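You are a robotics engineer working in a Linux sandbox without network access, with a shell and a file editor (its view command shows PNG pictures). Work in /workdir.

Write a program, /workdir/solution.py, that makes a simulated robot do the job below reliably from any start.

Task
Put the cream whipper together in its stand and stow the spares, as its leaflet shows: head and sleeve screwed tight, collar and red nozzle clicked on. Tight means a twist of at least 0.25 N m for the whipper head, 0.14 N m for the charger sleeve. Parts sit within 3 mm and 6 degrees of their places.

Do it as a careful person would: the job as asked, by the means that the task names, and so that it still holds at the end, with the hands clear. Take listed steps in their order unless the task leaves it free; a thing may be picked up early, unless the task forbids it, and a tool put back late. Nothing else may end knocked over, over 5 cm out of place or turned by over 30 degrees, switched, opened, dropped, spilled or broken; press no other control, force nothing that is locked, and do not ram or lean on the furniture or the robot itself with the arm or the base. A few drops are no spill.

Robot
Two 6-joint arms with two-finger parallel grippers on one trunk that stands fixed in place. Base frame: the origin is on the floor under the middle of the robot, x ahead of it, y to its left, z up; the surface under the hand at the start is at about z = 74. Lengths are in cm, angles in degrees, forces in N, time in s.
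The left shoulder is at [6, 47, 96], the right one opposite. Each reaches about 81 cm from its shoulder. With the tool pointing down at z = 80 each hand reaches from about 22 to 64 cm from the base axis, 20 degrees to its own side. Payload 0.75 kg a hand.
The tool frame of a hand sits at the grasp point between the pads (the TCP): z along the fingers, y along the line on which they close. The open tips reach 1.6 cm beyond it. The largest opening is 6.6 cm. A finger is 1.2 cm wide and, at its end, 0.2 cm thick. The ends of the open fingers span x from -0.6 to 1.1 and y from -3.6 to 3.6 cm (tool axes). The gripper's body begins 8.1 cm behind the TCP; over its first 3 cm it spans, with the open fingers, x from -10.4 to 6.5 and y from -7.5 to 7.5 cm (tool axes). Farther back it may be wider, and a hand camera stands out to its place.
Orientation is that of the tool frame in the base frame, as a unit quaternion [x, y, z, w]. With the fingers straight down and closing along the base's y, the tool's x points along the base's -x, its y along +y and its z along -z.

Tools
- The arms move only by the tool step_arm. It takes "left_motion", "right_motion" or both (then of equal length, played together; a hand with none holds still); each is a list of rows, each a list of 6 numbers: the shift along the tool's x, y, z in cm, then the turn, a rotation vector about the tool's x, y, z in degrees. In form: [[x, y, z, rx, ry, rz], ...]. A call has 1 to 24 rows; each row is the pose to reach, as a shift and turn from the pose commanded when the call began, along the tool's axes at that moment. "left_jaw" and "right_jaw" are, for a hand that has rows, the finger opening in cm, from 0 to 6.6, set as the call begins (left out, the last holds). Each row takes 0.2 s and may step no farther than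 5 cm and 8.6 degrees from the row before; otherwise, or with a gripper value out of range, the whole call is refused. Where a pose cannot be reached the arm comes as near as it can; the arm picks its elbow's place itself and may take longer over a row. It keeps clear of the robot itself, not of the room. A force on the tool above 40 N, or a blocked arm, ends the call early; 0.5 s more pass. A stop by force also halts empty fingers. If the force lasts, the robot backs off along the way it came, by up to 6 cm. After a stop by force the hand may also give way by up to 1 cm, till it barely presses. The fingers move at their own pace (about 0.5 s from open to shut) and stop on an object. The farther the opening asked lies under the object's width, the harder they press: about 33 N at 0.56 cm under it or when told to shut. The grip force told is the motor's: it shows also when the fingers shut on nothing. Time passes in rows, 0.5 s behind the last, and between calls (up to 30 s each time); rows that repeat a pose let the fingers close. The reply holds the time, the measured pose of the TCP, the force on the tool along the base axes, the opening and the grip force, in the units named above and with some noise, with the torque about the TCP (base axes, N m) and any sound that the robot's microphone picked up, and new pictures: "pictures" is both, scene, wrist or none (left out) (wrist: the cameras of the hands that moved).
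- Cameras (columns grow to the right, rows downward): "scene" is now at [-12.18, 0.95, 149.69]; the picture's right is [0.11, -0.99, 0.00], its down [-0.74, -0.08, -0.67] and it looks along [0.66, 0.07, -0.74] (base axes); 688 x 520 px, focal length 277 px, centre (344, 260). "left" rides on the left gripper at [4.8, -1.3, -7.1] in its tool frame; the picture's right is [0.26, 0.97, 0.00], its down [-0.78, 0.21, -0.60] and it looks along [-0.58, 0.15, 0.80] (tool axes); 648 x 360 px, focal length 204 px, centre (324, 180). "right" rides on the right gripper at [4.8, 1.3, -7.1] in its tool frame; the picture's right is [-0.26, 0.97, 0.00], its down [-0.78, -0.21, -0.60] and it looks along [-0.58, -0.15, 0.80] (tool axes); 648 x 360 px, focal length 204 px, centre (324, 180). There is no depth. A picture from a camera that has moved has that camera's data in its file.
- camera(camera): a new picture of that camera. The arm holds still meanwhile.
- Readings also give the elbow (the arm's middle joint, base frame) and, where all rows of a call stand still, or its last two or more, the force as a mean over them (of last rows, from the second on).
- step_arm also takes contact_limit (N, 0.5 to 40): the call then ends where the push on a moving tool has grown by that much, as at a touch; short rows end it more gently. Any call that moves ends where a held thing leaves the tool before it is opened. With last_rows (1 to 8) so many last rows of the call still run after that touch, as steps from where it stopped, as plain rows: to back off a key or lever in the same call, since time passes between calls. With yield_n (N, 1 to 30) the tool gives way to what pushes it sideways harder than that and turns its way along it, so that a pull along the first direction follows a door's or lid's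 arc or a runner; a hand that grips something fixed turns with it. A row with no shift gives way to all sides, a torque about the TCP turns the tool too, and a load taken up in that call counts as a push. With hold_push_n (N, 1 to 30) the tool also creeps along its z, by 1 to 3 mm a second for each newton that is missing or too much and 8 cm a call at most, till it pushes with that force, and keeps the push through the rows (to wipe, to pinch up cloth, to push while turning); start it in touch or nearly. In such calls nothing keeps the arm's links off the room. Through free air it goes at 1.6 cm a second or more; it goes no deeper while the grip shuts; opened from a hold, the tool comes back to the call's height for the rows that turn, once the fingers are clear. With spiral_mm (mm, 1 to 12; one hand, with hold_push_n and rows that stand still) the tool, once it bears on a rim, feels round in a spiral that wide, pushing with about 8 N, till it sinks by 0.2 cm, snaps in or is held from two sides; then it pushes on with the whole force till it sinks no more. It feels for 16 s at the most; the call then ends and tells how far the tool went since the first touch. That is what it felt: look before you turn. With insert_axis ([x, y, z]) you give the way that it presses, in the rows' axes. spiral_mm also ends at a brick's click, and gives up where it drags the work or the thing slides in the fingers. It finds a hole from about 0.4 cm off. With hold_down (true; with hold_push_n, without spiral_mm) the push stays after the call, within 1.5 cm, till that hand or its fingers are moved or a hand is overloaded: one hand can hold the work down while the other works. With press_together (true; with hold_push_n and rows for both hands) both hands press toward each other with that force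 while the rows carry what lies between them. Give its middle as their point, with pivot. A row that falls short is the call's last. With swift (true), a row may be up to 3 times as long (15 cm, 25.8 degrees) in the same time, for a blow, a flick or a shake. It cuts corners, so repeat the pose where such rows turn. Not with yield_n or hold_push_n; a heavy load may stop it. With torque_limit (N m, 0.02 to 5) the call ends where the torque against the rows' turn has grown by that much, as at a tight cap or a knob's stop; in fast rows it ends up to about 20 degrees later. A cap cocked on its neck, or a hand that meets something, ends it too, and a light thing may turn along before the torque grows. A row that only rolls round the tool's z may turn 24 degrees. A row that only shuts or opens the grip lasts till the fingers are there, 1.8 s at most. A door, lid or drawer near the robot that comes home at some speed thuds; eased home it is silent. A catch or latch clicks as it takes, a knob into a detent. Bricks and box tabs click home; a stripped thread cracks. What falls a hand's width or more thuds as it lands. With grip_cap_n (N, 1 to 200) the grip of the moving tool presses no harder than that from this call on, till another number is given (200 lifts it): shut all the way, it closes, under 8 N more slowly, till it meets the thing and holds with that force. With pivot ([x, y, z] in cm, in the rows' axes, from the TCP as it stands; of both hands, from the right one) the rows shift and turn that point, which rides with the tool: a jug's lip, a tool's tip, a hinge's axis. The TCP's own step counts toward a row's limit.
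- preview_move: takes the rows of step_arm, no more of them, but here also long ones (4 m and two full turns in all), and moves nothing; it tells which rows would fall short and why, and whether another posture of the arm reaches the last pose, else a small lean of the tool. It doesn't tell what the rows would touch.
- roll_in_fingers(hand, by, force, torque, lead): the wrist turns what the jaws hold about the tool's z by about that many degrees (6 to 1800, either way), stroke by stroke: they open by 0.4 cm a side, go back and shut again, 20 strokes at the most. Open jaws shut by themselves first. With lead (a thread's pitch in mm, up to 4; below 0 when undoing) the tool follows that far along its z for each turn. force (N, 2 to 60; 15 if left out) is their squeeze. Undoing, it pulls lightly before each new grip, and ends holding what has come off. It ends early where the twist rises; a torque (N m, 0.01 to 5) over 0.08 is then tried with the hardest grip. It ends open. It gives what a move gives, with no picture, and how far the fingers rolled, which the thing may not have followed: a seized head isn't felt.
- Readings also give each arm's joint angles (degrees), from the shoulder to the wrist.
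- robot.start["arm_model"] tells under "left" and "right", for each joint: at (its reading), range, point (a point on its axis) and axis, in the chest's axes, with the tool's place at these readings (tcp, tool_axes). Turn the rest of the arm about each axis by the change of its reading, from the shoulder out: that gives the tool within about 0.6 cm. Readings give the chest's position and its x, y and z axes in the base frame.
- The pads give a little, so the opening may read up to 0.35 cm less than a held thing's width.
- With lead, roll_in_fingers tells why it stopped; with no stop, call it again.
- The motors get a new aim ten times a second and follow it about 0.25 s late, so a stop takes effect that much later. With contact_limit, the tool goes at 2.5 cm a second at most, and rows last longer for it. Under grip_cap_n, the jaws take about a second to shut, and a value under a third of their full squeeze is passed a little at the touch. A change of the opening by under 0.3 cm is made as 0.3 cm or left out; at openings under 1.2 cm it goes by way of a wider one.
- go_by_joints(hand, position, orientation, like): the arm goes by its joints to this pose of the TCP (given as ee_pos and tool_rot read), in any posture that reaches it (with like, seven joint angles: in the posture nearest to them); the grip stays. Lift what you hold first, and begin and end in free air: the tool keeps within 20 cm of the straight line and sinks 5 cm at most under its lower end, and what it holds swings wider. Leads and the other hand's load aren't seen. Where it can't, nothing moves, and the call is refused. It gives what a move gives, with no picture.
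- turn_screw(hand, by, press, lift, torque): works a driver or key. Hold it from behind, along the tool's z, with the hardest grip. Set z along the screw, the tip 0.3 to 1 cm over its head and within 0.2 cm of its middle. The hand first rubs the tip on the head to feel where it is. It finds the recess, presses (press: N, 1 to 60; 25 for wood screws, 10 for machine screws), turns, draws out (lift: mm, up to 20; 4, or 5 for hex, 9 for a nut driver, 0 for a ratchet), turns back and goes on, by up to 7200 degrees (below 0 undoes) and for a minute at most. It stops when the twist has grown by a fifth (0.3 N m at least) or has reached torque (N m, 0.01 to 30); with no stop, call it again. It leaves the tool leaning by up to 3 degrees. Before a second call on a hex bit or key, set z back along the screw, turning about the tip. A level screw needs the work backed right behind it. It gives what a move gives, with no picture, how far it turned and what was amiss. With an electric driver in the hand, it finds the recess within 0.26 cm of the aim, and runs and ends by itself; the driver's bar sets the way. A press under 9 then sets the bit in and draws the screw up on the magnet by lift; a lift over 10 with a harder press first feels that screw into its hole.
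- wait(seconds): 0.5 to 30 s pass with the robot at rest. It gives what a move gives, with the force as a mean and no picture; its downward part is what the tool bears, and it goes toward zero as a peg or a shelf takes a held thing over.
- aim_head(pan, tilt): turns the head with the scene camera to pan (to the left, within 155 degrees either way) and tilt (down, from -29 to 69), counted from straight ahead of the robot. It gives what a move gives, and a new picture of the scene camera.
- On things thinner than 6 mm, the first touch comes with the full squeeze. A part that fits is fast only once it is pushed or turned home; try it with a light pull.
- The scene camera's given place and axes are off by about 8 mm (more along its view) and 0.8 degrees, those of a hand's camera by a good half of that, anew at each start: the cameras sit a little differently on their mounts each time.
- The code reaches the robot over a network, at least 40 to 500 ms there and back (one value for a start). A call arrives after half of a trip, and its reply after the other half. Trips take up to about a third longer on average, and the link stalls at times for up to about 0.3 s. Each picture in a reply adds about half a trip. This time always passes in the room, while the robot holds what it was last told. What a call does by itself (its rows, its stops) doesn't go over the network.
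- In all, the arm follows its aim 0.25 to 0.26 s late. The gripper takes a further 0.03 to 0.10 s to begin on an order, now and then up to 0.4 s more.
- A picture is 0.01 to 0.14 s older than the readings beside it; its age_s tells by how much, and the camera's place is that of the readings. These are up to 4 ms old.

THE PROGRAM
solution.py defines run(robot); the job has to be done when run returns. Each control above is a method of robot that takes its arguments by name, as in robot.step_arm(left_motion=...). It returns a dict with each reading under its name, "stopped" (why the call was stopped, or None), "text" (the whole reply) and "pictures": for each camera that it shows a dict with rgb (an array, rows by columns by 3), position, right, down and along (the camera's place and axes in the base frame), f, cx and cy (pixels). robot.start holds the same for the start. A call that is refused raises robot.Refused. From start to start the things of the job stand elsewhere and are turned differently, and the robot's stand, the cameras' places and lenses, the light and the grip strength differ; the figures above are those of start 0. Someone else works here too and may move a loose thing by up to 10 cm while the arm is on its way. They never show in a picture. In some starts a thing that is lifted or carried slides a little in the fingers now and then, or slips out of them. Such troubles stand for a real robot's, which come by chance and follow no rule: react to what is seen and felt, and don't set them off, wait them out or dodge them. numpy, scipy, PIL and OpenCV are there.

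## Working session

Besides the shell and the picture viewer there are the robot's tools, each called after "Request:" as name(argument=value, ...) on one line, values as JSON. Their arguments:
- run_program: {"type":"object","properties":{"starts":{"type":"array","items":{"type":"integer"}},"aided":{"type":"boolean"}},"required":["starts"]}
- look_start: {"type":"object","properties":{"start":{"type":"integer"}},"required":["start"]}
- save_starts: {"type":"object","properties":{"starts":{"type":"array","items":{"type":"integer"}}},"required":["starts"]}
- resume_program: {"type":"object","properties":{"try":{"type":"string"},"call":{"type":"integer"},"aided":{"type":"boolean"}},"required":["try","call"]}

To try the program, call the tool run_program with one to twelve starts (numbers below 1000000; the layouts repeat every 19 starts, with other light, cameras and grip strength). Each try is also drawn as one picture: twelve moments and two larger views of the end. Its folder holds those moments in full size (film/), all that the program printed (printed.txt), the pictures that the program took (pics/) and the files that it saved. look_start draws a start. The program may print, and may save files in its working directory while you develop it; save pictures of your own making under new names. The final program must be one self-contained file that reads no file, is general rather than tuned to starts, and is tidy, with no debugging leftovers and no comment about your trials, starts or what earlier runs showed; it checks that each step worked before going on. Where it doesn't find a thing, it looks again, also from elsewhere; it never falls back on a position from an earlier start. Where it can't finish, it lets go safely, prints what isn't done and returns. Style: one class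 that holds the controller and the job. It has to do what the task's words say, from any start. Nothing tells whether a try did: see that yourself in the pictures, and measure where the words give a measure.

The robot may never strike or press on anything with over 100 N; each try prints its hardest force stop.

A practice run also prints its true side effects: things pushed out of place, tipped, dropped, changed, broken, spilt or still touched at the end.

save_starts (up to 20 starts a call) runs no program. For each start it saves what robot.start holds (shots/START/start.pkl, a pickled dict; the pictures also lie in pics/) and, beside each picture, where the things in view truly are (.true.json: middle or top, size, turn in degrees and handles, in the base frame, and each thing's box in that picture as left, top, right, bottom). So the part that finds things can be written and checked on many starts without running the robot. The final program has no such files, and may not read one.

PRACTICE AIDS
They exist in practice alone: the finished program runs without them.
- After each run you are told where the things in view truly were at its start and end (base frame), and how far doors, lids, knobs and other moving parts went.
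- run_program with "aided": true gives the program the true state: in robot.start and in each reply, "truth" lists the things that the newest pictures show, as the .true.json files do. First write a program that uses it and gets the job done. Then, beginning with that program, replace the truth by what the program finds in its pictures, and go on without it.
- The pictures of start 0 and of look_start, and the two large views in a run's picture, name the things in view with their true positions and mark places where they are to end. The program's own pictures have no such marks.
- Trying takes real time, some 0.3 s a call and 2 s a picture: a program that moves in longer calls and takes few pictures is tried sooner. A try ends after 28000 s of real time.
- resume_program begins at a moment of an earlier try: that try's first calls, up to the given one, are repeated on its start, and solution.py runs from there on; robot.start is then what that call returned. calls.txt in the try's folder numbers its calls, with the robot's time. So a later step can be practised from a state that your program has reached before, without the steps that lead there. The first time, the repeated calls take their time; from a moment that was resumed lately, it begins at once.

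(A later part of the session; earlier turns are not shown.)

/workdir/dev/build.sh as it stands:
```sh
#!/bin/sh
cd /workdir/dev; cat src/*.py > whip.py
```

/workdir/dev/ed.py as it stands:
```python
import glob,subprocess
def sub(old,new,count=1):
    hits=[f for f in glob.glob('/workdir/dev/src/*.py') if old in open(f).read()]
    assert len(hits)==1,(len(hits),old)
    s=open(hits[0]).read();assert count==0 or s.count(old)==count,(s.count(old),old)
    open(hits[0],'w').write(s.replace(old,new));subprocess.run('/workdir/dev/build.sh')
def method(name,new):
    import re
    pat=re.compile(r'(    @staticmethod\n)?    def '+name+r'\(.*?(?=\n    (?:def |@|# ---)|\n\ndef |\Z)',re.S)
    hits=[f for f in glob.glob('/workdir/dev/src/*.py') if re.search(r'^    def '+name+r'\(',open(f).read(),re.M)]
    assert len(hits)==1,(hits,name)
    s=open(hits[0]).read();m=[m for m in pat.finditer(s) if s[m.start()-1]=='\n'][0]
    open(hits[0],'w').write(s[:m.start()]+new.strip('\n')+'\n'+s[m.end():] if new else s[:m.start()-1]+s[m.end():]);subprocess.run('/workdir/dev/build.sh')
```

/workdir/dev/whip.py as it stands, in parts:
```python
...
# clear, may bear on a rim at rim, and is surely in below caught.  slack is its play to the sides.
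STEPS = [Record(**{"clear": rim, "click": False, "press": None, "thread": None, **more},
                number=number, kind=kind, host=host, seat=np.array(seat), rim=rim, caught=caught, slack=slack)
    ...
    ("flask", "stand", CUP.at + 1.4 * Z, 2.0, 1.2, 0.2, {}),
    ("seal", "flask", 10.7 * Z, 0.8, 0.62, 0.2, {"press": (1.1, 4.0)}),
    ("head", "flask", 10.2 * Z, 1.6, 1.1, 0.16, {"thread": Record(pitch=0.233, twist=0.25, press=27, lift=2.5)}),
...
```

```bash
cd /workdir/dev && cat src/50_hands*; cat lab.py dbg.py sv.py; cat /tmp/c.py
```

```text
    # ------------------------------------------------------------ choosing grips
    @staticmethod
    def grip_at(tilt, height, depth, aside=0.0, across=PAD_X):
        """A part's pose in the tool frame, pinched at a height of its own, so far along the fingers."""
        rotation = about(Y, tilt) @ DOWN
        return np.array([across, aside, depth]) - height * rotation[..., 2], rotation

    @staticmethod
    def holding(pose, grip, spin=0.0, rise=0.0):
        """The tool's pose that holds a part at a pose, spun about the part's axis and raised."""
        place, rotation = compose((pose[0] + np.multiply.outer(rise, Z), pose[1] @ about(Z, spin)), inverse(grip))
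        return place, np.broadcast_to(rotation, place.shape + (3,)).copy()

    def stances(self, arm, part, pose, grips, rises, opening):
        """How awkward it is to have a part at a pose and above it, by grip and spin: infinite where it can't be."""
        tools = self.holding(pose, [each[..., None, None, :, :] if each is grips[1] else each[..., None, None, :]
                                    for each in grips], SPINS[:, None], np.array(rises, float))
        q, (_, roll, dip) = self.joints_for(arm, tools), np.moveaxis(tools[1][..., 0, 2, :], -1, 0)
        leeway = np.where(np.ptp(q, axis=-2).max(-1) < 50, self.leeway(q).min(-1), -1)
        cost, fits = np.full(leeway.shape, np.inf), (leeway > 0) & (np.abs(roll) < 0.6) & (dip < 0.1)
        if fits.any():
            gap = self.clearance(arm, q[fits].reshape(-1, 6), min(opening, WIDE), part).reshape(-1, len(rises)).min(1)
            cost[fits] = (np.where(gap > 0.12, 0.6 / np.maximum(gap, 0.12), np.inf) + 6 / (4 + leeway[fits])
                          + 2 * np.abs(roll[fits]) + np.maximum(62 - q[fits][:, 0, 2], 0) / 15)
        return cost

    def options(self, part, pose, rises, room):
        """The stances of both arms at all tilts of a part's usual grip, with some room between the fingers."""
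        usual = GRIPS[part.kind]
        grips = self.grip_at(TILTS, *usual.pinch)
        costs = [self.stances(arm, part, pose, grips, rises, usual.width + room) for arm in self.arms]
        return costs + np.abs(TILTS[:, None] - 15) / 160

    def free_spots(self, part, count):
        """Spots in reach of both arms with the most room around them."""
        spots = disc(16, 2) * [0.55, 1, 1] + [39, 0, TABLE]
        room = np.min([self.distance_to(thing, spots + 0.9 * Z) - thing.shape.height / 4
                       for thing in self.things if thing is not part], 0)
        room, chosen = np.minimum(room, 6) - 0.15 * norm(spots - [33, 0, TABLE]), []
        for _ in range(count):
            chosen.append(spots[room.argmax()])
            room[norm(spots - chosen[-1]) < 6] = -99
        return chosen

    def stopovers(self, part):
        """Poses in which a part could be set down on the way, each with its options."""
        for spot, tilt in product(self.free_spots(part, 3), KINDS[part.kind].rests):
            lying = tilt % 180 > 0
            for yaw in range(0, 360, 30) if lying else [0]:
                pose = self.resting(part.shape, spot, tilt, yaw)
                corners = pose[0] + part.shape.corners @ pose[1].T
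                if all(self.distance_to(thing, corners).min() > 1 for thing in self.things if thing is not part):
                    shaky = not lying and part.shape.height > 5 * part.shape.pieces[0].r[1]
                    yield pose, self.options(part, pose, (0, 1.5, 3), 1.3) + shaky

    def plan(self, part, step):
        """The easiest way to get a part to its seat: cost, arm, tilt and spin, and where to set it down first."""
        taking = self.options(part, part.pose, (0, 1.5, 3), 1.3)
        giving = self.options(part, self.seat(step), (0.1, step.rim, step.clear + 1), 0.7).min(2)
        ways = [(taking.min(2) + giving, None)]
        if ways[0][0].min() > 6:
            ways += [(taking.min(2) + stop.min(2) + (stop.min(2) + giving).min() + 0.5, pose)
                     for pose, stop in self.stopovers(part)]
        costs, stopover = min(ways, key=lambda way: way[0].min())
        side, tilt = np.unravel_index(costs.argmin(), costs.shape)
        return Record(cost=costs.min(), arm=self.arms[side], stopover=stopover,
                      grip=self.grip_at(TILTS[tilt], *GRIPS[part.kind].pinch), spin=SPINS[taking[side, tilt].argmin()])

    # ------------------------------------------------------------ taking and leaving
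    def pick(self, arm, part, grip, spin, views):
        """Takes a loose part, after a last look from right above it."""
        usual = GRIPS[part.kind]
        arm.point = np.array([PAD_X, 0, usual.pinch[1]])
        self.set_jaw(arm, usual.width + 1.3)
        self.travel(arm, self.joints_for(arm, self.holding(part.pose, grip, spin, 3.5)))
        view = self.glance(arm)
        if self.is_gone(part, view) or not self.refit(part, [*views, view], 0.3):
            raise RuntimeError(f"the {part.kind} has moved")
        self.settle(arm, self.holding(part.pose, grip, spin, 3.2), 0.15, 2)
        goal = self.holding(part.pose, grip, spin)
        if not self.slide(arm, goal) or norm(self.tool(arm)[0] - goal[0]) > 0.9:
            raise RuntimeError(f"the fingers don't get around the {part.kind}")
        self.settle(arm, goal, 0.07, 3)
        self.shut(arm, part, grip)
        self.lift(arm, 3.5)

    def is_gone(self, thing, view):
        """Whether a picture should show a good part of a thing, and doesn't."""
        shown = len(self.edges_in(view, thing)[0])
        return shown > 30 and self.match(thing, [view], disc(0.4, 0.06)).max() < 0.35 * KINDS[thing.kind].score

    def shut(self, arm, part, grip):
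        """Shuts the fingers on a part, which they square up and centre between them."""
        usual = GRIPS[part.kind]
        self.set_jaw(arm, 0, usual.force, 6)
        if not -0.45 < arm.opening - usual.width < 0.15:
            raise RuntimeError(f"the fingers didn't get the {part.kind}")
        place, rotation = compose(inverse(self.tool(arm)), part.pose)
        pinched = (place + rotation[:, 2] * usual.pinch[0]) * [1, 0, 1] + grip[0] * Y
        rotation = swing(rotation[:, 2], rotation[:, 2] * [1, 0, 1]) @ rotation
        arm.held, arm.grip = part, (pinched - rotation[:, 2] * usual.pinch[0], rotation)

    def lift(self, arm, rise):
        place, rotation = self.tool(arm)
        self.slide(arm, (place + rise * Z, rotation))

    def carried(self, arm):
        """The pose of the part in a hand."""
        arm.held.pose = compose(self.tool(arm), arm.grip)
        return arm.held.pose

    def lower(self, arm, pose, spin, rise, force, speed=0.25):
        """Moves a held part down toward a pose with a push.  Returns by how much its foot then misses the pose."""
        self.slide(arm, self.holding(pose, arm.grip, spin, rise), speed, np.r_[-force * Z, 0, 0, 0])
        return self.carried(arm)[0] - pose[0]

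    def release(self, arm, rise=3.0):
        """Takes the push off, opens the fingers a little and draws them up."""
        self.follow(arm, np.tile(arm.q, (2, 1)), np.zeros(6))
        part, arm.held = arm.held, None
        self.set_jaw(arm, GRIPS[part.kind].width + 0.7, rows=3)
        if rise:
            self.lift(arm, rise)

    def hover(self, arm, pose, rises):
        """Carries a held part to above a pose.  Returns the spin that suits the arm."""
        costs = self.stances(arm, arm.held, pose, arm.grip, rises, GRIPS[arm.held.kind].width + 0.7)
        if np.isinf(costs.min()):
            costs = self.stances(arm, arm.held, pose, arm.grip, np.maximum(rises, 0.5), arm.opening + 0.4)
        if np.isinf(costs.min()):
            raise RuntimeError(f"the {arm.held.kind} can't be placed in this grip")
        self.travel(arm, self.joints_for(arm, self.holding(pose, arm.grip, SPINS[costs.argmin()], rises[-1])))
        return SPINS[costs.argmin()]

    def set_down(self, arm, pose):
        """Puts a held part on the table."""
        part = arm.held
        spin = self.hover(arm, pose, (0, 1.5, 3))
        self.settle(arm, self.holding(pose, arm.grip, spin, 1), 0.15, 2)
        miss = self.lower(arm, pose, spin, -0.05, 1.5)
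        part.pose = pose[0] + miss * [1, 1, 0], part.pose[1] if part.shape.knobs else pose[1]
        self.release(arm)

    # ------------------------------------------------------------ joining
    def insert(self, arm, step, views):
        """Brings a held part into its seat.  Where it bears on the rim, it is tried again beside that place."""
        host = self.named(step.host)
        spin = self.hover(arm, self.seat(step), (0.1, step.rim, step.clear + 1))
        self.carried(arm)
        view = self.glance(arm)
        if self.is_gone(host, view) or not self.refit(host, [*views, view], 0.3):
            raise RuntimeError(f"the {step.host} has moved")
        seat, arm.point, snaps = self.seat(step), arm.grip[0], self.snaps
        shifts = disc(0.6, 0.04)
        belief = (1 + (norm(shifts) / 0.15) ** 2) ** -2.0
        reach = np.exp(-0.5 * (norm(shifts[:, None] - shifts) / 0.1) ** 2)
        rise = step.clear
        for _ in range(16):
            aim = seat[0] + shifts[(reach @ belief).argmax()], seat[1]
            self.settle(arm, self.holding(aim, arm.grip, spin, rise + 0.35), 0.4 * step.slack, 4)
            miss = self.lower(arm, aim, spin, step.caught - 0.4, 3, max(0.2, rise / 8))
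            if step.click and miss[2] < step.rim + 0.3 and (miss[2] < step.caught or step.clear == step.rim):
                for force in range(8, 30, 4):
                    if self.snaps == snaps:
                        miss = self.lower(arm, aim, spin, max(miss[2] - 0.3, 0), force, 0.15)
            if miss[2] < step.caught or self.snaps > snaps:
                if not step.click:
                    self.lower(arm, (aim[0] + miss * [1, 1, 0], aim[1]), spin, max(miss[2] - 0.8, 0), 4)
                return self.snaps > snaps
            belief *= np.where(norm((seat[0] + shifts - aim[0] - miss)[:, :2]) < step.slack, 0.15, 1)
            rise = max(step.rim, miss[2])
        raise RuntimeError(f"the {step.kind} doesn't go into its place")

    def best_stance(self, part, grips, rises, opening, rate):
        """The arm, the grip's number and the costs of its spins that rate best for work on a mounted part."""
        choices = [(arm, k, costs) for arm in self.arms
                   for k, costs in enumerate(self.stances(arm, part, (part.pose[0], np.eye(3)), grips, rises, opening))]
        arm, k, costs = min(choices, key=lambda choice: rate(*choice[1:]))
        if np.isinf(costs.min()):
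            raise RuntimeError(f"no hand gets at the {part.kind}")
        return arm, (grips[0][k], grips[1][k]), costs

    def press(self, part, step):
        """Presses a part home with the lower corners of both fingertips.  Tells whether it clicked."""
        height, opening = step.press
        tilts, pose, snaps = np.arange(-50, 51, 10.0), (part.pose[0], np.eye(3)), self.snaps
        grips = self.grip_at(tilts, height, 1.55)
        grips = grips[0] + np.outer(0.45 * np.sign(tilts), X), grips[1]
        arm, grip, costs = self.best_stance(part, grips, (0.4, 2), opening,
                                            lambda k, costs: costs.min() + abs(tilts[k]) / 40)
        spin, arm.point = SPINS[costs.argmin()], grip[0] + height * grip[1][:, 2]
        self.travel(arm, self.joints_for(arm, self.holding(pose, grip, spin, 2.5)))
        self.set_jaw(arm, opening, rows=4)
        self.settle(arm, self.holding(pose, grip, spin, 1.1), 0.08)
        for force in (2, 8, 14, 20, 27):
            if self.snaps == snaps:
                self.slide(arm, self.holding(pose, grip, spin), 0.15, np.r_[-force * Z, 0, 0, 0])
        sunk = compose(self.tool(arm), grip)[0][2] - pose[0][2] < 0.3
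        self.follow(arm, np.tile(arm.q, (2, 1)), np.zeros(6))
        self.lift(arm, 2.5)
        return self.snaps > snaps or sunk and not step.click

    @staticmethod
    def stroke_of(costs):
        """The longest run of easy spins, clockwise."""
        easy = np.tile(costs < costs.min() + 1.2, 2)
        lengths = [np.append(easy[first:first + 17], False).argmin() for first in range(len(costs))]
        return (np.argmax(lengths) + np.arange(max(lengths)))[::-1]

    def screw(self, part, step):
        """Screws a part down stroke by stroke, until the twist stands well above that of running freely.

        The push on the part keeps the flask from turning in its cup."""
        usual, thread, seat = GRIPS[part.kind], step.thread, self.seat(step)
        tilts, lifts = np.arange(-60, 61, 10.0), (0.3, thread.lift + 0.5)
        self.forget(part, seat[0])
        try:
            arm, grip, costs = self.best_stance(part, self.grip_at(tilts, *usual.pinch), lifts, usual.width + 1,
                                                lambda k, costs: costs.min() + abs(tilts[k]) / 40
                                                + 20 / (len(self.stroke_of(costs)) + 0.1))
        finally:
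            self.things.append(part)
        stroke, turned, running, excesses = self.stroke_of(costs), 0.0, [], [0.0]
        arm.point = np.array([PAD_X, 0, usual.pinch[1]])
        self.set_jaw(arm, usual.width + 0.8)
        for count in range(45):
            pose = seat[0] + Z * thread.pitch * max(3 - turned / 360, 0), seat[1]
            part.pose = pose[0], about(Z, heading(part.pose[1][:, 0]))
            free = self.stances(arm, part, pose, grip, (0, 1), usual.width + 0.8) < costs + 1.2
            first = 10.0 * stroke[free[stroke % len(SPINS)].argmax()]
            if count:
                self.follow(arm, self.pace(arm, self.joints_for(arm, self.holding(
                    pose, grip, np.r_[spin, np.linspace(spin, first, 20)], np.r_[0, np.full(20, thread.lift)])), 2))
            else:
                self.travel(arm, self.joints_for(arm, self.holding(pose, grip, first, 3)))
            self.settle(arm, self.holding(pose, grip, first), 0.15, 2)
            self.shut(arm, part, grip)
            spin = first
            while spin > 10 * stroke[-1] + 1:
                tightening = excesses[-1] > 0.08
                spins = np.linspace(spin, max(spin - (4 if tightening else 20), 10 * stroke[-1]), 6)
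                push = np.r_[-(thread.press if tightening else 12) * Z, 0, 0, 0]
                level = np.r_[pose[0][:2], max(self.carried(arm)[0][2], pose[0][2] - 0.5)], pose[1]
                path = self.joints_for(arm, self.holding(level, grip, spins))
                self.follow(arm, np.vstack([path[[0] * 3 * (push != arm.push).any()], self.pace(arm, path, 2)]), push)
                spin, turned = spins[-1], turned + spin - spins[-1]
                twist = self.twist(arm, pose[0])
                usual_twist = [value for where, value in sorted(running, key=lambda each: abs(each[0] - spin))[:5]]
                excesses.append(twist - np.median(usual_twist) if len(running) > 8 else 0.0)
                if excesses[-1] < 0.08:
< truncated lines 252-305 >
...grip, (0.3, 3), arm.opening + 1).min(), pose)
                         for pose, _ in self.stopovers(arm.held)]
                self.set_down(arm, min(stops, key=lambda stop: stop[0])[1])
            elif self.clearance(arm, arm.q)[0] < 2:
                self.follow(arm, np.tile(arm.q, (2, 1)), np.zeros(6))
                arm.held = None
                self.set_jaw(arm, max(arm.jaw, arm.opening + 0.8), rows=3)
                self.lift(arm, 4)

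    def work(self, first=0):
        for step in STEPS[first:]:
            for attempt in range(6):
                try:
                    if attempt:
                        self.recover()
                    self.do(step)
                    break
                except RuntimeError as trouble:
                    print(f"{step.kind}: {trouble}")
            else:
                raise RuntimeError("gave up")
"""dev harness: cached calibration + things from truth"""
from dbg import *
from whip import *
import json
def box(kind,c,size,yaw=0,round_=False):
    sx,sy,sz=size
    sol=(0,0,0,sz,0,0,sx/2) if round_ else (0,0,0,sz,sx/2,sy/2,0)
    return Record(kind=kind,pose=(np.array([c[0],c[1],c[2]-sz/2]),about(Z,yaw)),shape=Record(pieces=[],height=sz,span=sx/2,bound=norm(np.array(size))/2,solids=[sol]))
def slab(x0,x1,y0,y1,top): return box('unknown',[(x0+x1)/2,(y0+y1)/2,(TABLE+top)/2],[x1-x0,y1-y0,top-TABLE])
def number(): return int(os.getcwd().split('start')[-1].split('_')[0])
def truth_of(s):
    th={}
    for c in ['scene','left','right']:
        for t in json.load(open(f'/workdir/shots/{s%19}/pics/000_{c}.true.json'))['things']: th[(t['name'],tuple(t['centre']))]=t
    return list(th.values())
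def cached(w,s=None):
    arms,hm=pickle.load(open('/workdir/dev/cal/arms_%d.pkl'%(number() if s is None else s),'rb'))
    for a,b in zip(w.arms,arms): a.mount=b.mount;a.errors=b.errors if hasattr(b,"errors") else np.r_[b.offset,b.mount,np.zeros(6)]
    w.head_mount=hm
def rough(w,s):
    w.things=w.things[:1]
    for t in truth_of(s):
        size=t['size']
        if t['tilt']>45: w.things.append(box(t['name'],t['centre'],[size[2]+1,size[2]+1,size[0]],0,True))
        else: w.things.append(box(t['name'],t['centre'],size,t['yaw'],abs(size[0]-size[1])<.1))
def viewpoint(w,arm,target,dist,el,az=None,margin=1.3,n=3000,ignore=()):
    R=Rotation.random(n*6,random_state=1).as_matrix();R=R[R[:,2,2]<0.1]
    m=w.mount_pose(arm,arm.mount);d=m[1]@unit(np.array([0,-.25,1]))
    sight=R@d;e=np.degrees(np.arcsin(-sight[:,2]));cost=np.abs(e-el)
    if az is not None: cost=np.hypot(cost,0.5*np.cos(np.radians(el))*((heading(-sight)-az+180)%360-180))
    q=w.joints_for(arm,(target-R@(m[0]+dist*d),R))
    cost=cost+0.03*np.abs(q-arm.q).max(1)+1e3*(w.leeway(q)<2)
    o=np.argsort(cost)[:600];o=o[cost[o]<1e3]
    for c in np.array_split(o,12):
        if not len(c): continue
        ok=w.clearance(arm,q[c])>margin
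        pts=target-sight[c][:,None]*np.linspace(1,dist,12)[:,None]
        for t in w.things:
            if not any(t is i for i in ignore): ok&=w.distance_to(t,pts).min(1)>0.7
        if ok.any(): return q[c[ok][0]],cost[c[ok][0]]
    return None,1e3
def upright(v,target,half,size=300,up=Z):
    """a virtual view centred on target, with up upward"""
    a=unit(target-v.pose[0]);r=unit(np.cross(a,up)) if abs(a@up)<.97 else unit(np.cross(a,X));R=np.column_stack([r,np.cross(a,r),a])
    n=Record(pose=(v.pose[0],R),f=size/2/half*norm(target-v.pose[0]),centre=np.array([size/2-.5]*2))
    g=np.stack(np.meshgrid(np.arange(size),np.arange(size)),-1)
    n.rgb=cv2.remap(v.rgb,project(v,v.pose[0]+rays(n,g)).astype(np.float32),None,cv2.INTER_CUBIC);n.im=n.rgb[...,::-1].copy()
    return n
def dots(n,P,col=(0,255,0),r=1):
    for p in project(n,np.reshape(P,(-1,3))):
        if np.abs(p).max()<5000: cv2.circle(n.im,(int(round(p[0]*8)),int(round(p[1]*8))),int(r*8),col,-1,cv2.LINE_AA,3)
def label(im,s,y=12): cv2.putText(im,str(s),(2,y),0,.4,(0,255,255),1,cv2.LINE_AA);return im
SH=dict(stand=STAND,flask=FLASK,seal=SEAL,head=HEAD,pin=PIN,collar=COLLAR,nozzle=NOZZLE,charger=CHARGER,sleeve=SLEEVE,block=BLOCK)
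def world1(w):
    """start 1 from the truth"""
    w.things=w.things[:1];D={}
    for t in truth_of(1):
        k=t['name'].split()[-1]
        if k not in SH: continue
        yaw=t['yaw']+dict(block=90,sleeve=180,collar=-19.7).get(k,0);R=about(Z,yaw)@about(Y,t['tilt']);p=np.array(t['centre'])-R[:,2]*t['size'][2]/2
        if not t['tilt']: p[2]=74
        if k=='head': p[:2]=32.98,22.63
        if k=='nozzle': k=t['name'].split()[0]
        if k=='charger': k+=str(sum('charger' in d for d in D))
        D[k]=Record(kind=k,shape=SH[t['name'].split()[-1]],pose=(p,R));w.things.append(D[k])
    w.things+=[slab(20,90,-90,-33,90.5),Record(kind='leaflet',shape=shape_of(extra=[(1,0,0,30.5,1,21,0)]),pose=(np.array([58.6,3.8,74]),about(Z,-2)@about(Y,30)))]
    return Record(**D)
def tell(w,arm,tag=''):
    r=w.reply;n=arm.name
    extra=[l[:150] for l in r['text'].split('\n') if not l.startswith(('t:','left_','right_','chest','head pan')) and 'joints allow' not in l]
    say(w.robot.n,tag,'t%.0f'%r['t'],w.tool(arm)[0],'F',r[n+'_force'],'T',r[n+'_ft_torque'],'jaw',r[n+'_opening'],r[n+'_grasp_force'],r['stopped'] or '',*extra)
def truth(w,*names,cam='scene'):
    r=w.robot.camera(camera=cam)
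    for t in r['truth']['things'] if isinstance(r['truth'],dict) else r['truth']:
        if any(n in t['name'] for n in names): say('   TRUE',t['name'],t['centre'],'yaw',t['yaw'],'tilt',t['tilt'],{a:b for a,b in t.items() if a not in ('name','centre','size','yaw','tilt','box')})
def snap(w,arm,tag=''):
    v=w.look(arm);v.tag=tag;v.things=[(t.kind,t.pose) for t in w.things];v.held=[(a.held.kind,compose(w.tool(a),a.grip)) for a in w.arms if a.held]
    pickle.dump(v,open('snaps.pkl','ab'));return v
def snaps(run):
    L=[];f=open(f'/workdir/runs/{run}/snaps.pkl','rb')
    try:
        while 1: L.append(pickle.load(f))
    except EOFError: return L
SP=np.arange(0,360,10.)
def plan(w,arm,t,goal,h,depth,jaw,tilts,ignore=(),rise=3,aside=0):
    best=None
    for tilt in tilts:
        g=w.grip_at(tilt,h,depth,aside);a=w.stances(arm,t.pose,g,SP,jaw,(0,1.5,rise),[t]);b=w.stances(arm,goal,g,SP,jaw,(0,1.5,rise),[t,*ignore])
        c=a.min()+b.min()+abs(tilt)/60
        if best is None or c<best[0]: best=c,tilt,g,SP[a.argmin()],SP[b.argmin()]
    say('plan',t.kind,best[:2],best[3:]);assert best[0]<99
    return best[2:]
def pick(w,arm,t,g,spin,jaw,rise=3,force=200):
    w.set_jaw(arm,jaw);w.travel(arm,w.joints_for(arm,w.holding(t.pose,g,spin,rise)));w.settle(arm,w.holding(t.pose,g,spin,rise),.1,2)
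    P=w.holding(t.pose,g,spin);w.slide(arm,P);say('  err',w.tool(arm)[0]-P[0]);w.settle(arm,P);say('  err',w.tool(arm)[0]-P[0],turn_of(w.tool(arm)[1]@P[1].T))
    w.set_jaw(arm,0,force,6);tell(w,arm,'shut');p,r=compose(inverse(w.tool(arm)),t.pose);arm.held,arm.grip=t,(np.array([p[0],g[0][1],p[2]]),swing(g[1][:,2],r[:,2]*[1,0,1])@g[1])
    w.slide(arm,w.holding(t.pose,g,spin,rise));tell(w,arm,'lifted')
def at(w,arm,goal):
    p=compose(w.tool(arm),arm.grip);say('     at',p[0]-goal[0],'yaw %.1f'%heading(p[1][:,0]),'lean',np.degrees(p[1][:2,2]))
def put(w,arm,goal,spin,rise,f=3,jaw=None,name=None):
    g=arm.grip;t=arm.held;arm.point=g[0]
    w.travel(arm,w.joints_for(arm,w.holding(goal,g,spin,rise+1)));w.settle(arm,w.holding(goal,g,spin,rise));at(w,arm,goal);snap(w,arm,t.kind);truth(w,name or t.kind,cam=arm.name)
    say('   expect',compose(compose(w.tool(arm),g),(t.shape.height/2*Z,DOWN))[0])
    w.slide(arm,w.holding(goal,g,spin),.3,[0,0,-f,0,0,0]);tell(w,arm,'in');at(w,arm,goal);t.pose=compose(w.tool(arm),g)
    if jaw: release(w,arm,jaw);truth(w,name or t.kind,cam=arm.name)
def release(w,arm,jaw,rise=3):
    w.follow(arm,np.tile(arm.q,(2,1)),np.zeros(6));w.set_jaw(arm,jaw,rows=4);arm.held=None;P=w.tool(arm);w.slide(arm,(P[0]+rise*Z,P[1]))

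def save(w,name,*extra): pickle.dump((w.arms,w.things,w.head_mount,extra),open('/workdir/dev/state_%s.pkl'%name,'wb'));say('saved',name,'at call',w.robot.n)
def restore(w,name):
    w.arms,w.things,w.head_mount,extra=pickle.load(open('/workdir/dev/state_%s.pkl'%name,'rb'));return extra
def regrip(w,arm,t,g,spin,lift,jaw,place):
    t.pose=place,about(Z,heading(compose(w.tool(arm),arm.grip)[1][:,0]));base=(t.pose[0],np.eye(3));s0=heading(compose(w.tool(arm),g)[1][:,0])
    s0=spin-(spin-s0)%360
    w.follow(arm,np.tile(arm.q,(2,1)),np.zeros(6));w.set_jaw(arm,jaw,rows=3);arm.held=None
    path=w.joints_for(arm,w.holding(base,g,np.r_[s0,np.linspace(s0,spin,20)],np.r_[0,np.full(20,lift)]))
    w.follow(arm,w.pace(arm,path,2));P=w.holding(base,g,spin);w.slide(arm,P);w.set_jaw(arm,0,rows=4);arm.held=t;arm.grip=compose(inverse(w.tool(arm)),t.pose)
def stroke(w,arm,g,c,a,b,f,pitch=.27):
    z=compose(w.tool(arm),g)[0][2];s=np.linspace(a,b,20)
    path=w.joints_for(arm,w.holding((np.r_[c[:2],z],np.eye(3)),g,s,(s-a)/360*pitch));push=[0,0,-f,0,0,0]
    if arm.push[2]!=-f: w.follow(arm,np.tile(path[0],(3,1)),push)
    w.follow(arm,w.pace(arm,path,2),push)

def spins_for(t,g):
    if abs(t.pose[1][2,2])>.8: return SP
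    y=t.pose[1]@about(Z,np.arange(360.))@g[1].T;k=np.argmin(y[:,2,2]);return np.array([float(k)])
def plan2(w,arm,t,goal,h,depth,jaw,tilts,rise):
    best=None
    for tilt in tilts:
        g=w.grip_at(tilt,h,depth);S=spins_for(t,g);a=w.stances(arm,t.pose,g,S,jaw,(0,1.5,3),[t]);b=w.stances(arm,goal,g,SP,jaw-.4,(.5,1.5,rise),[t])
        c=a.min()+b.min()+abs(tilt)/60
        if best is None or c<best[0]: best=c,tilt,g,S[a.argmin()],SP[b.argmin()]
    say('plan',t.kind,*best[:2],*best[3:]);assert best[0]<99
    return best[2:]
def refit(w,t,V,spread):
    p=t.pose;m=w.fit(t,V,spread);say('  fit',t.kind,'%.2f'%m,t.pose[0],'moved',t.pose[0]-p[0],turn_of(t.pose[1]@p[1].T),t.play.ravel())
def bring(w,arm,t,host,rel,h,depth,jaw,tilts,entry):
    w.set_jaw(arm,6.6);V=w.close_ups(arm,t,2);w.best_of(t,V,[t.pose],disc(1,.08));refit(w,t,V,[1,1,.05,0,0,10])
    g,a,b=plan2(w,arm,t,compose(host.pose,(rel,np.eye(3))),h,depth,jaw,tilts,entry+1);arm.point=np.array([PAD_X,0,depth])
    pick(w,arm,t,g,a,jaw)
    V=w.close_ups(arm,host,1,compose(host.pose,(rel,np.eye(3)))[0]+entry*Z);S=[.3,.3,.05,.3,.3,5];refit(w,host,V,S)
    goal=compose(host.pose,(rel,np.eye(3)));w.travel(arm,w.joints_for(arm,w.holding(goal,g,b,entry+1.2)))
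    V.append(w.prepare(snap(w,arm,t.kind)));t.pose=compose(w.tool(arm),arm.grip);refit(w,host,V,S)
    arm.point=arm.grip[0];return compose(host.pose,(rel,np.eye(3))),b
def scan(w,arm,goal,b,entry,offs,depth=.6):
    for o in offs:
        G=(goal[0]+o*unit(np.cross(Z,goal[0]-arm.shoulder)),goal[1]);w.settle(arm,w.holding(G,arm.grip,b,entry+.35),.06,4)
        w.slide(arm,w.holding(G,arm.grip,b,entry-depth),.2,[0,0,-1,0,0,0]);at(w,arm,goal)
def shove(w,arm,goal,b,fs):
    p0=compose(w.tool(arm),arm.grip)[0]
    for f in fs:
        if f>fs[0] and 'heard' in w.reply['text']: break
        p=compose(w.tool(arm),arm.grip)[0];w.slide(arm,w.holding((np.r_[p0[:2],max(goal[0][2],p[2]-.3)],goal[1]),arm.grip,b),.15,[0,0,-f,0,0,0]);tell(w,arm,'push %d'%f);at(w,arm,goal)
    arm.held.pose=compose(w.tool(arm),arm.grip)

def peck(w,arm,goal,b,entry,caught,slack):
    grid=disc(.6,.03);belief=(1+(norm(grid)/.15)**2)**-2.
    for k in range(20):
        near=np.exp(-.5*(norm(grid[::3,None]-grid)/.1)**2);G=(goal[0]+grid[::3][(near@belief).argmax()],goal[1])
        w.settle(arm,w.holding(G,arm.grip,b,entry+.3),.05,4);w.slide(arm,w.holding(G,arm.grip,b,caught-.25),.2,[0,0,-2,0,0,0]);at(w,arm,goal)
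        p=compose(w.tool(arm),arm.grip)[0]-goal[0]
        if p[2]<caught: return
        belief*=np.where(norm((grid-p)[:,:2])<slack,.15,1)
    raise RuntimeError('no')
"""dev helpers: logging robot wrapper"""
import os
os.environ['OMP_NUM_THREADS']='1'
import pickle,time,numpy as np
np.set_printoptions(precision=2,suppress=True,linewidth=200,floatmode='fixed',sign=' ')
class Logged:
    def __init__(s,robot): s._r=robot;s.start=robot.start;s.Refused=robot.Refused;s.f=open('log.pkl','wb');s.n=0;pickle.dump(('start',{},robot.start),s.f)
    def __getattr__(s,name):
        def f(**k):
            r=getattr(s._r,name)(**k);s.n+=1;pickle.dump((name,k,r),s.f);s.f.flush();return r
        return f
def load(run):
    L=[];f=open(f'/workdir/runs/{run}/log.pkl','rb')
    try:
        while 1: L.append(pickle.load(f))
    except (EOFError,pickle.UnpicklingError): return L
def key(start): return '%.2f_%.2f'%(start['left_ee_pos'][0],start['right_ee_pos'][1])
def say(*a): print(*a,file=open('dbg.txt','a'))
from prof import *
def survey(s,prep=True):
    arms,V,T=pickle.load(open(f'/workdir/dev/sv/{s}.pkl','rb'))
    w=Whipper(Record(start=pickle.load(open(f'/workdir/shots/{s%19}/start.pkl','rb'))))
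    for a,b in zip(w.arms,arms): a.q=b.q
    cached(w,s)
    for v,p in zip(V,pickle.load(open(f'/workdir/dev/cal/poses_{s}.pkl','rb'))[0]):
        if v.arm: v.arm=w.arms[v.arm.side>0]
        v.robot=[(w.arms[a.side>0],q,o) for a,q,o in v.robot];v.pose=p
        if prep: w.prepare(v)
    return w,V,T
def true_things(T):
    L=[]
    for t in T:
        k=t['name'].split()[-1]
        if k not in SH or t['name'].startswith(('rum','cacao')): continue
        yaw=t['yaw']+dict(block=90).get(k,0);R=about(Z,yaw)@about(Y,t['tilt']);p=np.array(t['centre'])-R[:,2]*t['size'][2]/2
        if k=='head': p=p-R[:,1]*.93;p[2]=74
        if k in('stand','block','flask','seal'): p[2]=74
        L.append(Record(kind=t['name'].split()[0] if k=='nozzle' else k,shape=SH[k],pose=(p,R),t=t))
    return L
from det import *
for s in map(int,sys.argv[1:]):
    w,V,T=survey(s,False);t0=time.time()
    for a in w.arms: a.q=PARKED
    w.things+=[Record(kind=k,pose=p,host=None,shape=KINDS[k].shape if k in KINDS else LEAFLET) for k,p in pickle.load(open(f'dev/cal/things_{s}.pkl','rb'))[1:]]
    for t in true_things(T):
        k=[k for k in KINDS if k.startswith(t.kind+' n') or k==t.kind][0]
        if not any(x.kind==k and norm(w.middle(x)-w.middle(t))<2.5 for x in w.things):
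            if k!='charger': w.things=[x for x in w.things if x.kind!=k]
            t.kind=k;t.host=None;w.things.append(t)
    txt=str(s)
    for st in STEPS:
        L=[t for t in w.things if t.kind==st.kind and not t.host];P=[w.plan(t,st) for t in L];i=np.argmin([p.cost for p in P]);p,t=P[i],L[i]
        txt+=' %s:%s%d%s%.0f'%(st.kind[:3],p.arm.name[0],round(turn_of(p.grip[1]@DOWN)[1]),'S' if p.stopover else '/',p.cost)
        t.host=w.named(st.host);t.pose=w.seat(st)[0],about(Z,s*77.)
        if st.thread:
            u=GRIPS[t.kind];tl=np.arange(-60,61,10.);w.forget(t,t.pose[0])
            try:
                a,g,c=w.best_stance(t,w.grip_at(tl,*u.pinch),(.3,st.thread.lift+.5),u.width+1,lambda k,c:c.min()+abs(tl[k])/40+20/(len(w.stroke_of(c))+.1));txt+='[%s%d %d]'%(a.name[0],round(turn_of(g[1]@DOWN)[1]),10*len(w.stroke_of(c))-10)
            except RuntimeError: txt+='[NO]'
            w.things.append(t)
    print(txt,'%.0fs'%(time.time()-t0),flush=True)
```

```bash
cd /workdir/dev && sed -n 248,312p src/50_hands*; cat det.py prof.py; cat ../shots/0/pics/000_scene.true.json | head -c 2500
```

```text
                twist = self.twist(arm, pose[0])
                usual_twist = [value for where, value in sorted(running, key=lambda each: abs(each[0] - spin))[:5]]
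                excesses.append(twist - np.median(usual_twist) if len(running) > 8 else 0.0)
                if excesses[-1] < 0.08:
                    running.append((spin, twist))
                if tightening and (excesses[-1] > thread.twist + 0.11 or min(excesses[-5:]) > thread.twist + 0.02):
                    part.pose = seat[0], about(Z, heading(self.carried(arm)[1][:, 0]))
                    return self.release(arm)
            self.carried(arm)
            self.release(arm, 0)
            if turned > 2200:
                break
        raise RuntimeError(f"the {part.kind} doesn't come tight")

    def twist(self, arm, axis):
        """The torque on a hand about an upright axis."""
        lever = (self.tool(arm)[0] - axis) / 100
        return self.reply[arm.name + "_ft_torque"][2] + np.cross(lever, self.reply[arm.name + "_force"])[2]

    # ------------------------------------------------------------ the job
    def bring(self, step):
        """Fetches the part for a step, by way of the table where one grip won't do, and puts it in."""
        loose = [thing for thing in self.things if thing.kind == step.kind and not thing.host] or [self.search(step.kind)]
        part = loose[0] if len(loose) == 1 else min(loose, key=lambda thing: self.plan(thing, step).cost)
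        for _ in range(4):
            views = self.inspect(self.nearest_arm(part.pose[0]), part)
            way = self.plan(part, step)
            if np.isinf(way.cost):
                raise RuntimeError(f"no hand gets the {part.kind} to its place")
            if way.arm is not views[0].arm:
                views = self.inspect(way.arm, part)
            if way.stopover:
                self.pick(way.arm, part, way.grip, way.spin, views)
                self.set_down(way.arm, way.stopover)
                continue
            seat_views = self.inspect_seat(way.arm, step)
            self.pick(way.arm, part, way.grip, way.spin, views)
            part.fast = self.insert(way.arm, step, seat_views)
            part.host, part.pose = self.named(step.host), (self.seat(step)[0], about(Z, heading(part.pose[1][:, 0])))
            self.mounted[step.number] = part
            return self.release(way.arm)
        raise RuntimeError(f"the {part.kind} gets no nearer to its place")

    def do(self, step):
        if step.number not in self.mounted:
            self.bring(step)
        part = self.mounted[step.number]
        if step.thread:
            self.screw(part, step)
        elif step.press and not part.fast and not self.press(part, step):
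            raise RuntimeError(f"the {part.kind} doesn't go home")

    def recover(self):
        """Gets both hands empty and clear after something went wrong."""
        for arm in self.arms:
            if arm.held and not arm.held.host:
                self.lift(arm, 4)
                stops = [(self.stances(arm, arm.held, pose, arm.grip, (0.3, 3), arm.opening + 1).min(), pose)
                         for pose, _ in self.stopovers(arm.held)]
                self.set_down(arm, min(stops, key=lambda stop: stop[0])[1])
            elif self.clearance(arm, arm.q)[0] < 2:
                self.follow(arm, np.tile(arm.q, (2, 1)), np.zeros(6))
                arm.held = None
                self.set_jaw(arm, max(arm.jaw, arm.opening + 0.8), rows=3)
                self.lift(arm, 4)
from sv import *
import sys
NM={'brown bottle':'cacao','yellow bottle':'banana','blue bottle':'curacao','clear bottle':'rum','charger':'cream charger','block':'block','sleeve':'sleeve'}
def near_truth(T,kind,p):
    c=[t for t in T if NM.get(kind,kind) in t['name']]
    if kind=='leaflet': c=c+[dict(centre=np.array(t['centre'])+[25.4,-30,0],tilt=0) for t in T if 'cacao' in t['name']]
    if not c: return 99,None
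    t=min(c,key=lambda t:norm((t['centre']-p)[:2]));return norm((t['centre']-p)[:2]),t
if __name__=='__main__':
  for s in map(int,sys.argv[1:]):
    w,V,T=survey(s);t0=time.time();w.find_leaflets(V.pop(),V);txt=str(s)+' L'+','.join('%.1f'%norm((t.pose[0]-near_truth(T,'leaflet',t.pose[0])[1]['centre'])[:2]+[2,0]) for t in w.things[1:])
    A=w.find([k for k,K in KINDS.items() for _ in range(K.count)],V)
    for kind,K in KINDS.items():
        F=[t for t in A if t.kind==kind];txt+=' '+kind[:3]+kind.split()[-1][0]
        if len(F)<K.count: txt+='!MISS'
        for c in F:
            d,t=near_truth(T,kind,w.middle(c));ok=d<1.8+(kind=='head');tilt=angle_between(c.pose[1][:,2],Z)
            txt+=(':%.0f'%(100*c.score)+('' if abs(tilt-t['tilt'])<20 else '!TILT')) if ok else '!WRONG%.0f(%.0f,%.0f t%d)'%(100*c.score,*c.pose[0][:2],tilt)
        if not F: continue
        b=max([c.score for c in F[-1].choices if near_truth(T,kind,w.middle(c))[0]>3 and not any(c is f for f in F)]+[0])
        if b>F[-1].score*.7: txt+='/%.0f'%(100*b)
    print(txt,'%.0fs'%(time.time()-t0),flush=True)
    pickle.dump([(t.kind,t.pose) for t in w.things],open(f'/workdir/dev/cal/things_{s}.pkl','wb'))
from lab import *
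from plot import *
P=dict(
flask=(lambda a:shape_of(lathe((0,a[0]),(a[1]*.35,a[0]*.3+a[2]*.7),(a[1],a[2]),(a[3],a[2]),(a[4],a[5]),(a[6],a[7]),(a[8],a[7]),bore=a[9],mouths='top')),[2.5,.6,3,8.5,9.1,2.85,9.6,2.5,11.5,2.2]),
seal=(lambda a:shape_of(lathe((0,a[0]),(a[1],a[5]),(a[1],a[2]),(a[3],a[2]),bore=a[4],mouths='top foot')),[2.1,.8,2.5,1.1,1.65,2.1]),
nozzle=(lambda a:shape_of(lathe((0,a[0]),(a[1],a[0]),(a[2],a[3]),(a[4],a[3]),bore=a[5],mouths='foot')),[.85,1.1,2.2,.52,2.6,.6]),
collar=(lambda a:shape_of(lathe((0,a[0]),(a[1],a[0]),(a[1],a[2]),(a[3]-.15,a[2]),(a[3],a[2]-.12),bore=a[4],mouths='foot')),[1.05,2.1,.45,2.8,.8]),
pin=(lambda a:shape_of(lathe((0,a[0]),(a[1],a[0]),(a[1],a[2]),(a[3],a[2]))),[.3,.9,.6,1.7]),
charger=(lambda a:shape_of(lathe((0,a[0]),(a[1],a[0]),(a[2],a[3]),(a[4],a[3]),(a[5],a[6]),(a[7],.15))),[.42,.8,1.5,.9,5.8,6.3,.55,6.5]),
sleeve=(lambda a:shape_of(lathe((0,a[0]),(a[1],a[0]),(a[2],a[3]),bore=a[4],mouths='foot')),[1.55,5.7,6,1.3,1.3]),
head=(lambda a:shape_of(lathe((0,a[0]),(a[1],a[0])),lathe((a[1],a[2]),(a[3],a[2]),bore=a[4],mouths='top',at=(a[5],0)),lathe((a[1],a[6]),(a[7],a[6]),bore=a[8],mouths='top',at=(a[9],0))),[3,2.4,1.2,5.2,.98,-1.55,.7,3.2,.38,1.7]),
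)
def kind(name): return [k for k in P if name.split()[-1]==k][0]
def from_truth(t,shape):
    R=about(Z,t['yaw'])@about(Y,t['tilt']);return Record(kind=t['name'],shape=shape,pose=(np.array(t['centre'])-R[:,2]*t['size'][2]/2,R))
def offline(s=1):
    w=Whipper(Record(start=pickle.load(open(f'/workdir/shots/{s%19}/start.pkl','rb'))));cached(w,s);return w
def grain_search(w,t,V,r=1.2,step=.08):
    g=np.arange(-r,r+.01,step);D=np.array([(x,y,0) for x in g for y in g]);S=0
    for v in V:
        p,px,n=w.edges_in(v,t)
        S=S+(sample(v.grain,project(v,p+D[:,None]))*np.stack([n[:,0]**2-n[:,1]**2,2*n[:,0]*n[:,1]],1)).sum((1,2))/max(len(p),1)/len(V)
    t.pose=(t.pose[0]+D[S.argmax()],t.pose[1]);return S.max()
def show(w,t,v,size=240,half=None,c=None):
    n=upright(v,w.middle(t) if c is None else c,half or t.shape.bound*1.15,size);dots(n,w.edges_in(v,t)[0],r=.7);return n.im
P['stand']=(lambda a:shape_of(lathe((a[0],a[1]),(a[2],a[1]),bore=a[3],mouths='top',at=(a[4],0)),*[lathe((a[0],a[5]),(a[6],a[5]),bore=a[7],mouths='top',at=(a[8]+k*a[9],a[10])) for k in(-1,0,1)],*[lathe((a[0],a[11]),(a[12],a[11]),at=(x,a[15])) for x in a[13:15]],plate=(11.2,5.2,a[0])),[1.4,3.45,3.4,3.15,-6.5,1.25,4.6,1.05,5.1,4,2.55,.4,2.25,2.55,7.6,-2.6])
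P['block']=(lambda a:shape_of(*[lathe((a[0],a[1]),(a[2],a[1]),bore=a[3],mouths='top',at=(0,a[4]+k*a[5])) for k in(-1.5,-.5,.5,1.5)],lathe((a[0],a[6]),(a[7],a[6]),bore=a[8],mouths='top',at=(0,a[9])),plate=(2.5,11,a[0])),[1,1.4,4,1.05,-1.5,4,.8,2,.4,8.5])
def adopt(w,v):
    if v.arm: v.arm=w.arms[v.arm.side>0]
    v.robot=[(w.arms[a.side>0],q,o) for a,q,o in v.robot];return w.prepare(v)
def gam(im,g=.65): return np.clip(255*(im/255.)**g,0,255).astype(np.uint8)
{"time_s": 0.0, "things": [{"name": "whipper stand", "centre": [46.3, 15.6, 76.3], "size": [22.4, 10.4, 4.6], "yaw": -85.0, "tilt": 0, "foot_top_z": [74.0, 78.6], "box": [287, 260, 354, 289]}, {"name": "whipper flask", "centre": [35.5, 33.6, 79.7], "size": [6.0, 6.0, 11.5], "yaw": 44.0, "tilt": 0, "foot_top_z": [74.0, 85.5], "box": [245, 269, 271, 305]}, {"name": "neck seal", "centre": [26.4, 44.2, 74.5], "size": [5.0, 5.0, 1.1], "yaw": -22.0, "tilt": 0, "foot_top_z": [74.0, 75.1], "box": [210, 310, 227, 325]}, {"name": "valve pin", "centre": [47.6, -15.7, 74.8], "size": [1.2, 1.2, 1.7], "yaw": 91.0, "tilt": 0, "foot_top_z": [74.0, 75.7]}, {"name": "white nozzle", "centre": [31.2, -23.1, 75.1], "size": [1.7, 1.7, 2.2], "yaw": 123.0, "tilt": 0, "foot_top_z": [74.0, 76.2], "box": [437, 322, 443, 330]}, {"name": "blue nozzle", "centre": [29.8, 12.2, 75.1], "size": [1.7, 1.7, 2.2], "yaw": 81.0, "tilt": 0, "foot_top_z": [74.0, 76.2], "box": [321, 314, 326, 322]}, {"name": "cream charger", "centre": [36.7, 2.5, 77.2], "size": [1.8, 1.8, 6.5], "yaw": -155.0, "tilt": 0, "foot_top_z": [74.0, 80.5], "box": [354, 291, 360, 305]}, {"name": "cream charger", "centre": [36.1, 15.7, 77.2], "size": [1.8, 1.8, 6.5], "yaw": 180.0, "tilt": 0, "foot_top_z": [74.0, 80.5], "box": [312, 288, 319, 302]}, {"name": "cream charger", "centre":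 [37.3, 7.3, 77.2], "size": [1.8, 1.8, 6.5], "yaw": 10.0, "tilt": 0, "foot_top_z": [74.0, 80.5], "box": [339, 288, 345, 302]}, {"name": "cream charger", "centre": [46.7, 0.4, 77.2], "size": [1.8, 1.8, 6.5], "yaw": -176.0, "tilt": 0, "foot_top_z": [74.0, 80.5], "box": [363, 267, 369, 281]}, {"name": "whipper head", "centre": [46.6, 41.3, 76.6], "size": [6.0, 7.8, 5.2], "yaw": -95.0, "tilt": 0, "foot_top_z": [74.0, 79.2], "box": [239, 259, 258, 277]}, {"name": "valve collar", "centre": [34.3, 43.1, 75.0], "size": [2.1, 2.1, 2.8], "yaw": -149.0, "tilt": 90, "foot_top_z": [74.0, 76.1], "box": [228, 291, 236, 300]}, {"name": "red nozzle", "centre": [37.1, -17.5, 74.8], "size": [1.7, 1.7, 2.2], "yaw": -27.0, "tilt": 105, "foot_top_z": [73.7, 75.9], "box": [416, 304, 423, 311]}, {"name": "charger sleeve", "centre": [30.0, -4.2, 75.5], "size": [3.1, 3.1, 6.0], "yaw": 164.0, "tilt": 90, "foot_top_z": [74.0, 77.1], "box": [370, 311, 385, 333]}, {"name": "cacao liqueur bottle", "centre": [39.0, -26.0, 82.0], "size": [4.8, 4.8, 16.0], "yaw": -90.0, "tilt": 0, "foot_top_z": [74.0, 90.0], "box": [438, 271, 468, 312]}, {"name": "charger block", "centre": [39.0,
```

View /workdir/start0/pics/000_scene.png

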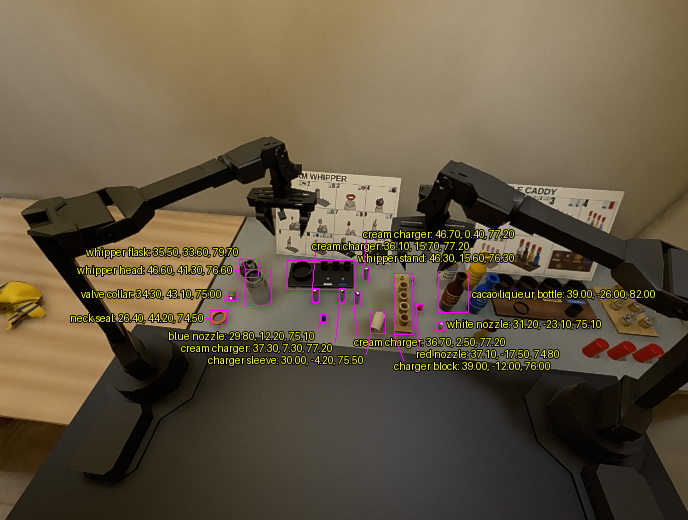

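```bash
cd /workdir && cat py && ./py - <<'E'
from ed import *
sub('''STEPS = [Record(**{"clear": rim, "click": False, "press": None, "thread": None, **more},''','''STEPS = [Record(**{"clear": rim, "lowest": 0.1, "click": False, "press": None, "thread": None, **more},''')
sub('''{"press": (1.1, 4.0)}''','''{"lowest": 0.7, "press": (1.1, 4.0)}''')
sub('(0.1, step.rim, step.clear + 1)','(step.lowest, step.rim, step.clear + 1)',2)
E
(./py /tmp/c.py 19 20 21 22 23 24 25 26 27 > /tmp/o1 & ./py /tmp/c.py 28 29 30 31 32 33 34 35 36 37 > /tmp/o2; wait); cat /tmp/o1 /tmp/o2
```

```text
#!/bin/sh
OMP_NUM_THREADS=1 OPENBLAS_NUM_THREADS=1 PYTHONPATH=$PYTHONPATH:/workdir/dev exec python3 "$@"
19 fla:l20/1 sea:l10/3 hea:l20/2[l0 160] pin:r0S8 col:l90/3 red:r120S9 cha:l10/1 sle:l-80/3[l0 160] whi:r40/6 blu:l0/2 cha:l40/2 cha:l20/2 cha:l20/2 22s
20 fla:l20/1 sea:l20/3 hea:l20/2[l20 130] pin:l30/4 col:l60/3 red:l70/3 cha:l30/1 sle:l-90/3[l20 120] whi:l40/3 blu:r20/2 cha:r40/2 cha:r30/2 cha:r30/2 8s
21 fla:l20/1 sea:l10/2 hea:l20/2[l10 160] pin:r20S7 col:l60/4 red:l90/5 cha:l20/1 sle:l-50/2[l10 160] whi:r-20/3 blu:r10/2 cha:r40/2 cha:r30/2 cha:r30/2 13s
22 fla:l20/1 sea:l0/3 hea:l20/2[l0 160] pin:r20S7 col:l-70/3 red:l90/5 cha:l20/1 sle:l60/2[l0 160] whi:l20/2 blu:l20/2 cha:r30/2 cha:r20/1 cha:l50/2 18s
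23 fla:l40/1 sea:l40/4 hea:l40/2[r40 90] pin:r30/5 col:l60/2 red:l80/3 cha:r50/2 sle:l60/2[r50 90] whi:r10S4 blu:l10/2 cha:r40/2 cha:r60/3 cha:r60/5 11s
24 fla:l20/1 sea:l10/2 hea:l20/2[l10 160] pin:l20/3 col:l70/2 red:r80/3 cha:l40/2 sle:r90/4[l20 130] whi:r30/4 blu:r30/2 cha:r50/2 cha:r40/2 cha:r40/2 7s
25 fla:l20/1 sea:l0/2 hea:l20/2[l0 160] pin:r10S7 col:l-70/5 red:l-70/3 cha:l50/2 sle:r-80/3[l0 160] whi:r20/2 blu:l40/3 cha:r40/2 cha:r30/2 cha:r20/1 15s
26 fla:l20/1 sea:l20/3 hea:l20/2[l30 120] pin:r-20S8 col:l-150/inf red:l-150/inf cha:r50/2 sle:r90/2[l30 110] whi:r20S4 blu:l10/2 cha:r10S5 cha:r30S5 cha:r50S6 43s
27 fla:l20/1 sea:l0/2 hea:l10/2[l0 160] pin:l40/4 col:l90/3 red:l80/3 cha:l20/1 sle:r90/4[l10 160] whi:l20/2 blu:l20/2 cha:l50/2 cha:r70/3 cha:l-150/inf 24s
28 fla:l30/1 sea:l20/3 hea:l30/2[r20 140] pin:l-150/inf col:l90/3 red:l90/4 cha:r30/1 sle:l-150/inf[r30 120] whi:l20/3 blu:l10/2 cha:l30/1 cha:l20/1 cha:r20S5 29s
29 fla:l10/1 sea:l0/2 hea:l20/2[l0 160] pin:l-150/inf col:l50/3 red:r110S8 cha:l20/1 sle:l70/2[l0 160] whi:l20/2 blu:l10/2 cha:l30/2 cha:l40/2 cha:r40/3 26s
30 fla:l20/1 sea:l0/2 hea:l20/2[l0 160] pin:l20/4 col:l-40/5 red:l-60/5 cha:l50/2 sle:l80/3[l0 160] whi:l20/2 blu:l20/2 cha:r20S6 cha:r30S6 cha:r-10S8 44s
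31 fla:l20/1 sea:l0/2 hea:l10/2[l0 160] pin:l-150/inf col:r-60S6 red:l-90/5 cha:l20/1 sle:l-150/inf[l10 160] whi:r40/4 blu:l20/2 cha:l50/2 cha:r-50/3 cha:r40/2 30s
32 fla:l20/1 sea:l20/3 hea:l20/2[l20 120] pin:r30S7 col:l70/3 red:l80/6 cha:l30/1 sle:r70/2[l40 120] whi:r30/2 blu:l-40/4 cha:r50/2 cha:r40/2 cha:r30/2 16s
33 fla:l20/1 sea:l0/2 hea:l20/2[l0 160] pin:r0S10 col:r80/3 red:r-90/4 cha:l30/1 sle:r80/5[l10 160] whi:r30/3 blu:r20/2 cha:r50/2 cha:r40/2 cha:r80/5 30s
34 fla:l20/1 sea:l20/3 hea:l20/2[l30 120] pin:r10S9 col:l-50/4 red:l70/3 cha:l40/2 sle:l60/3[l30 120] whi:r30/3 blu:r20/2 cha:r50/2 cha:r40/2 cha:r30/2 12s
35 fla:l20/1 sea:l20/3 hea:l20/2[l20 120] pin:l20/4 col:l-80/6 red:l70/3 cha:l20/1 sle:l90/3[l30 120] whi:r30/3 blu:r30/3 cha:r40/2 cha:r30/2 cha:r30/2 13s
36 fla:l10/1 sea:l0/2 hea:l20/2[l0 160] pin:l40/5 col:l-150/inf red:r80S8 cha:l10/1 sle:r-40S7[l0 160] whi:l50/5 blu:l10/2 cha:l40/2 cha:l40/2 cha:r60/4 36s
37 fla:l20/1 sea:l0/2 hea:l20/2[l0 160] pin:l-150/inf col:l80/3 red:r110S7 cha:l20/1 sle:r-50S5[l10 160] whi:l20/2 blu:l20/2 cha:l50/2 cha:r60/2 cha:r40/2 34s
```

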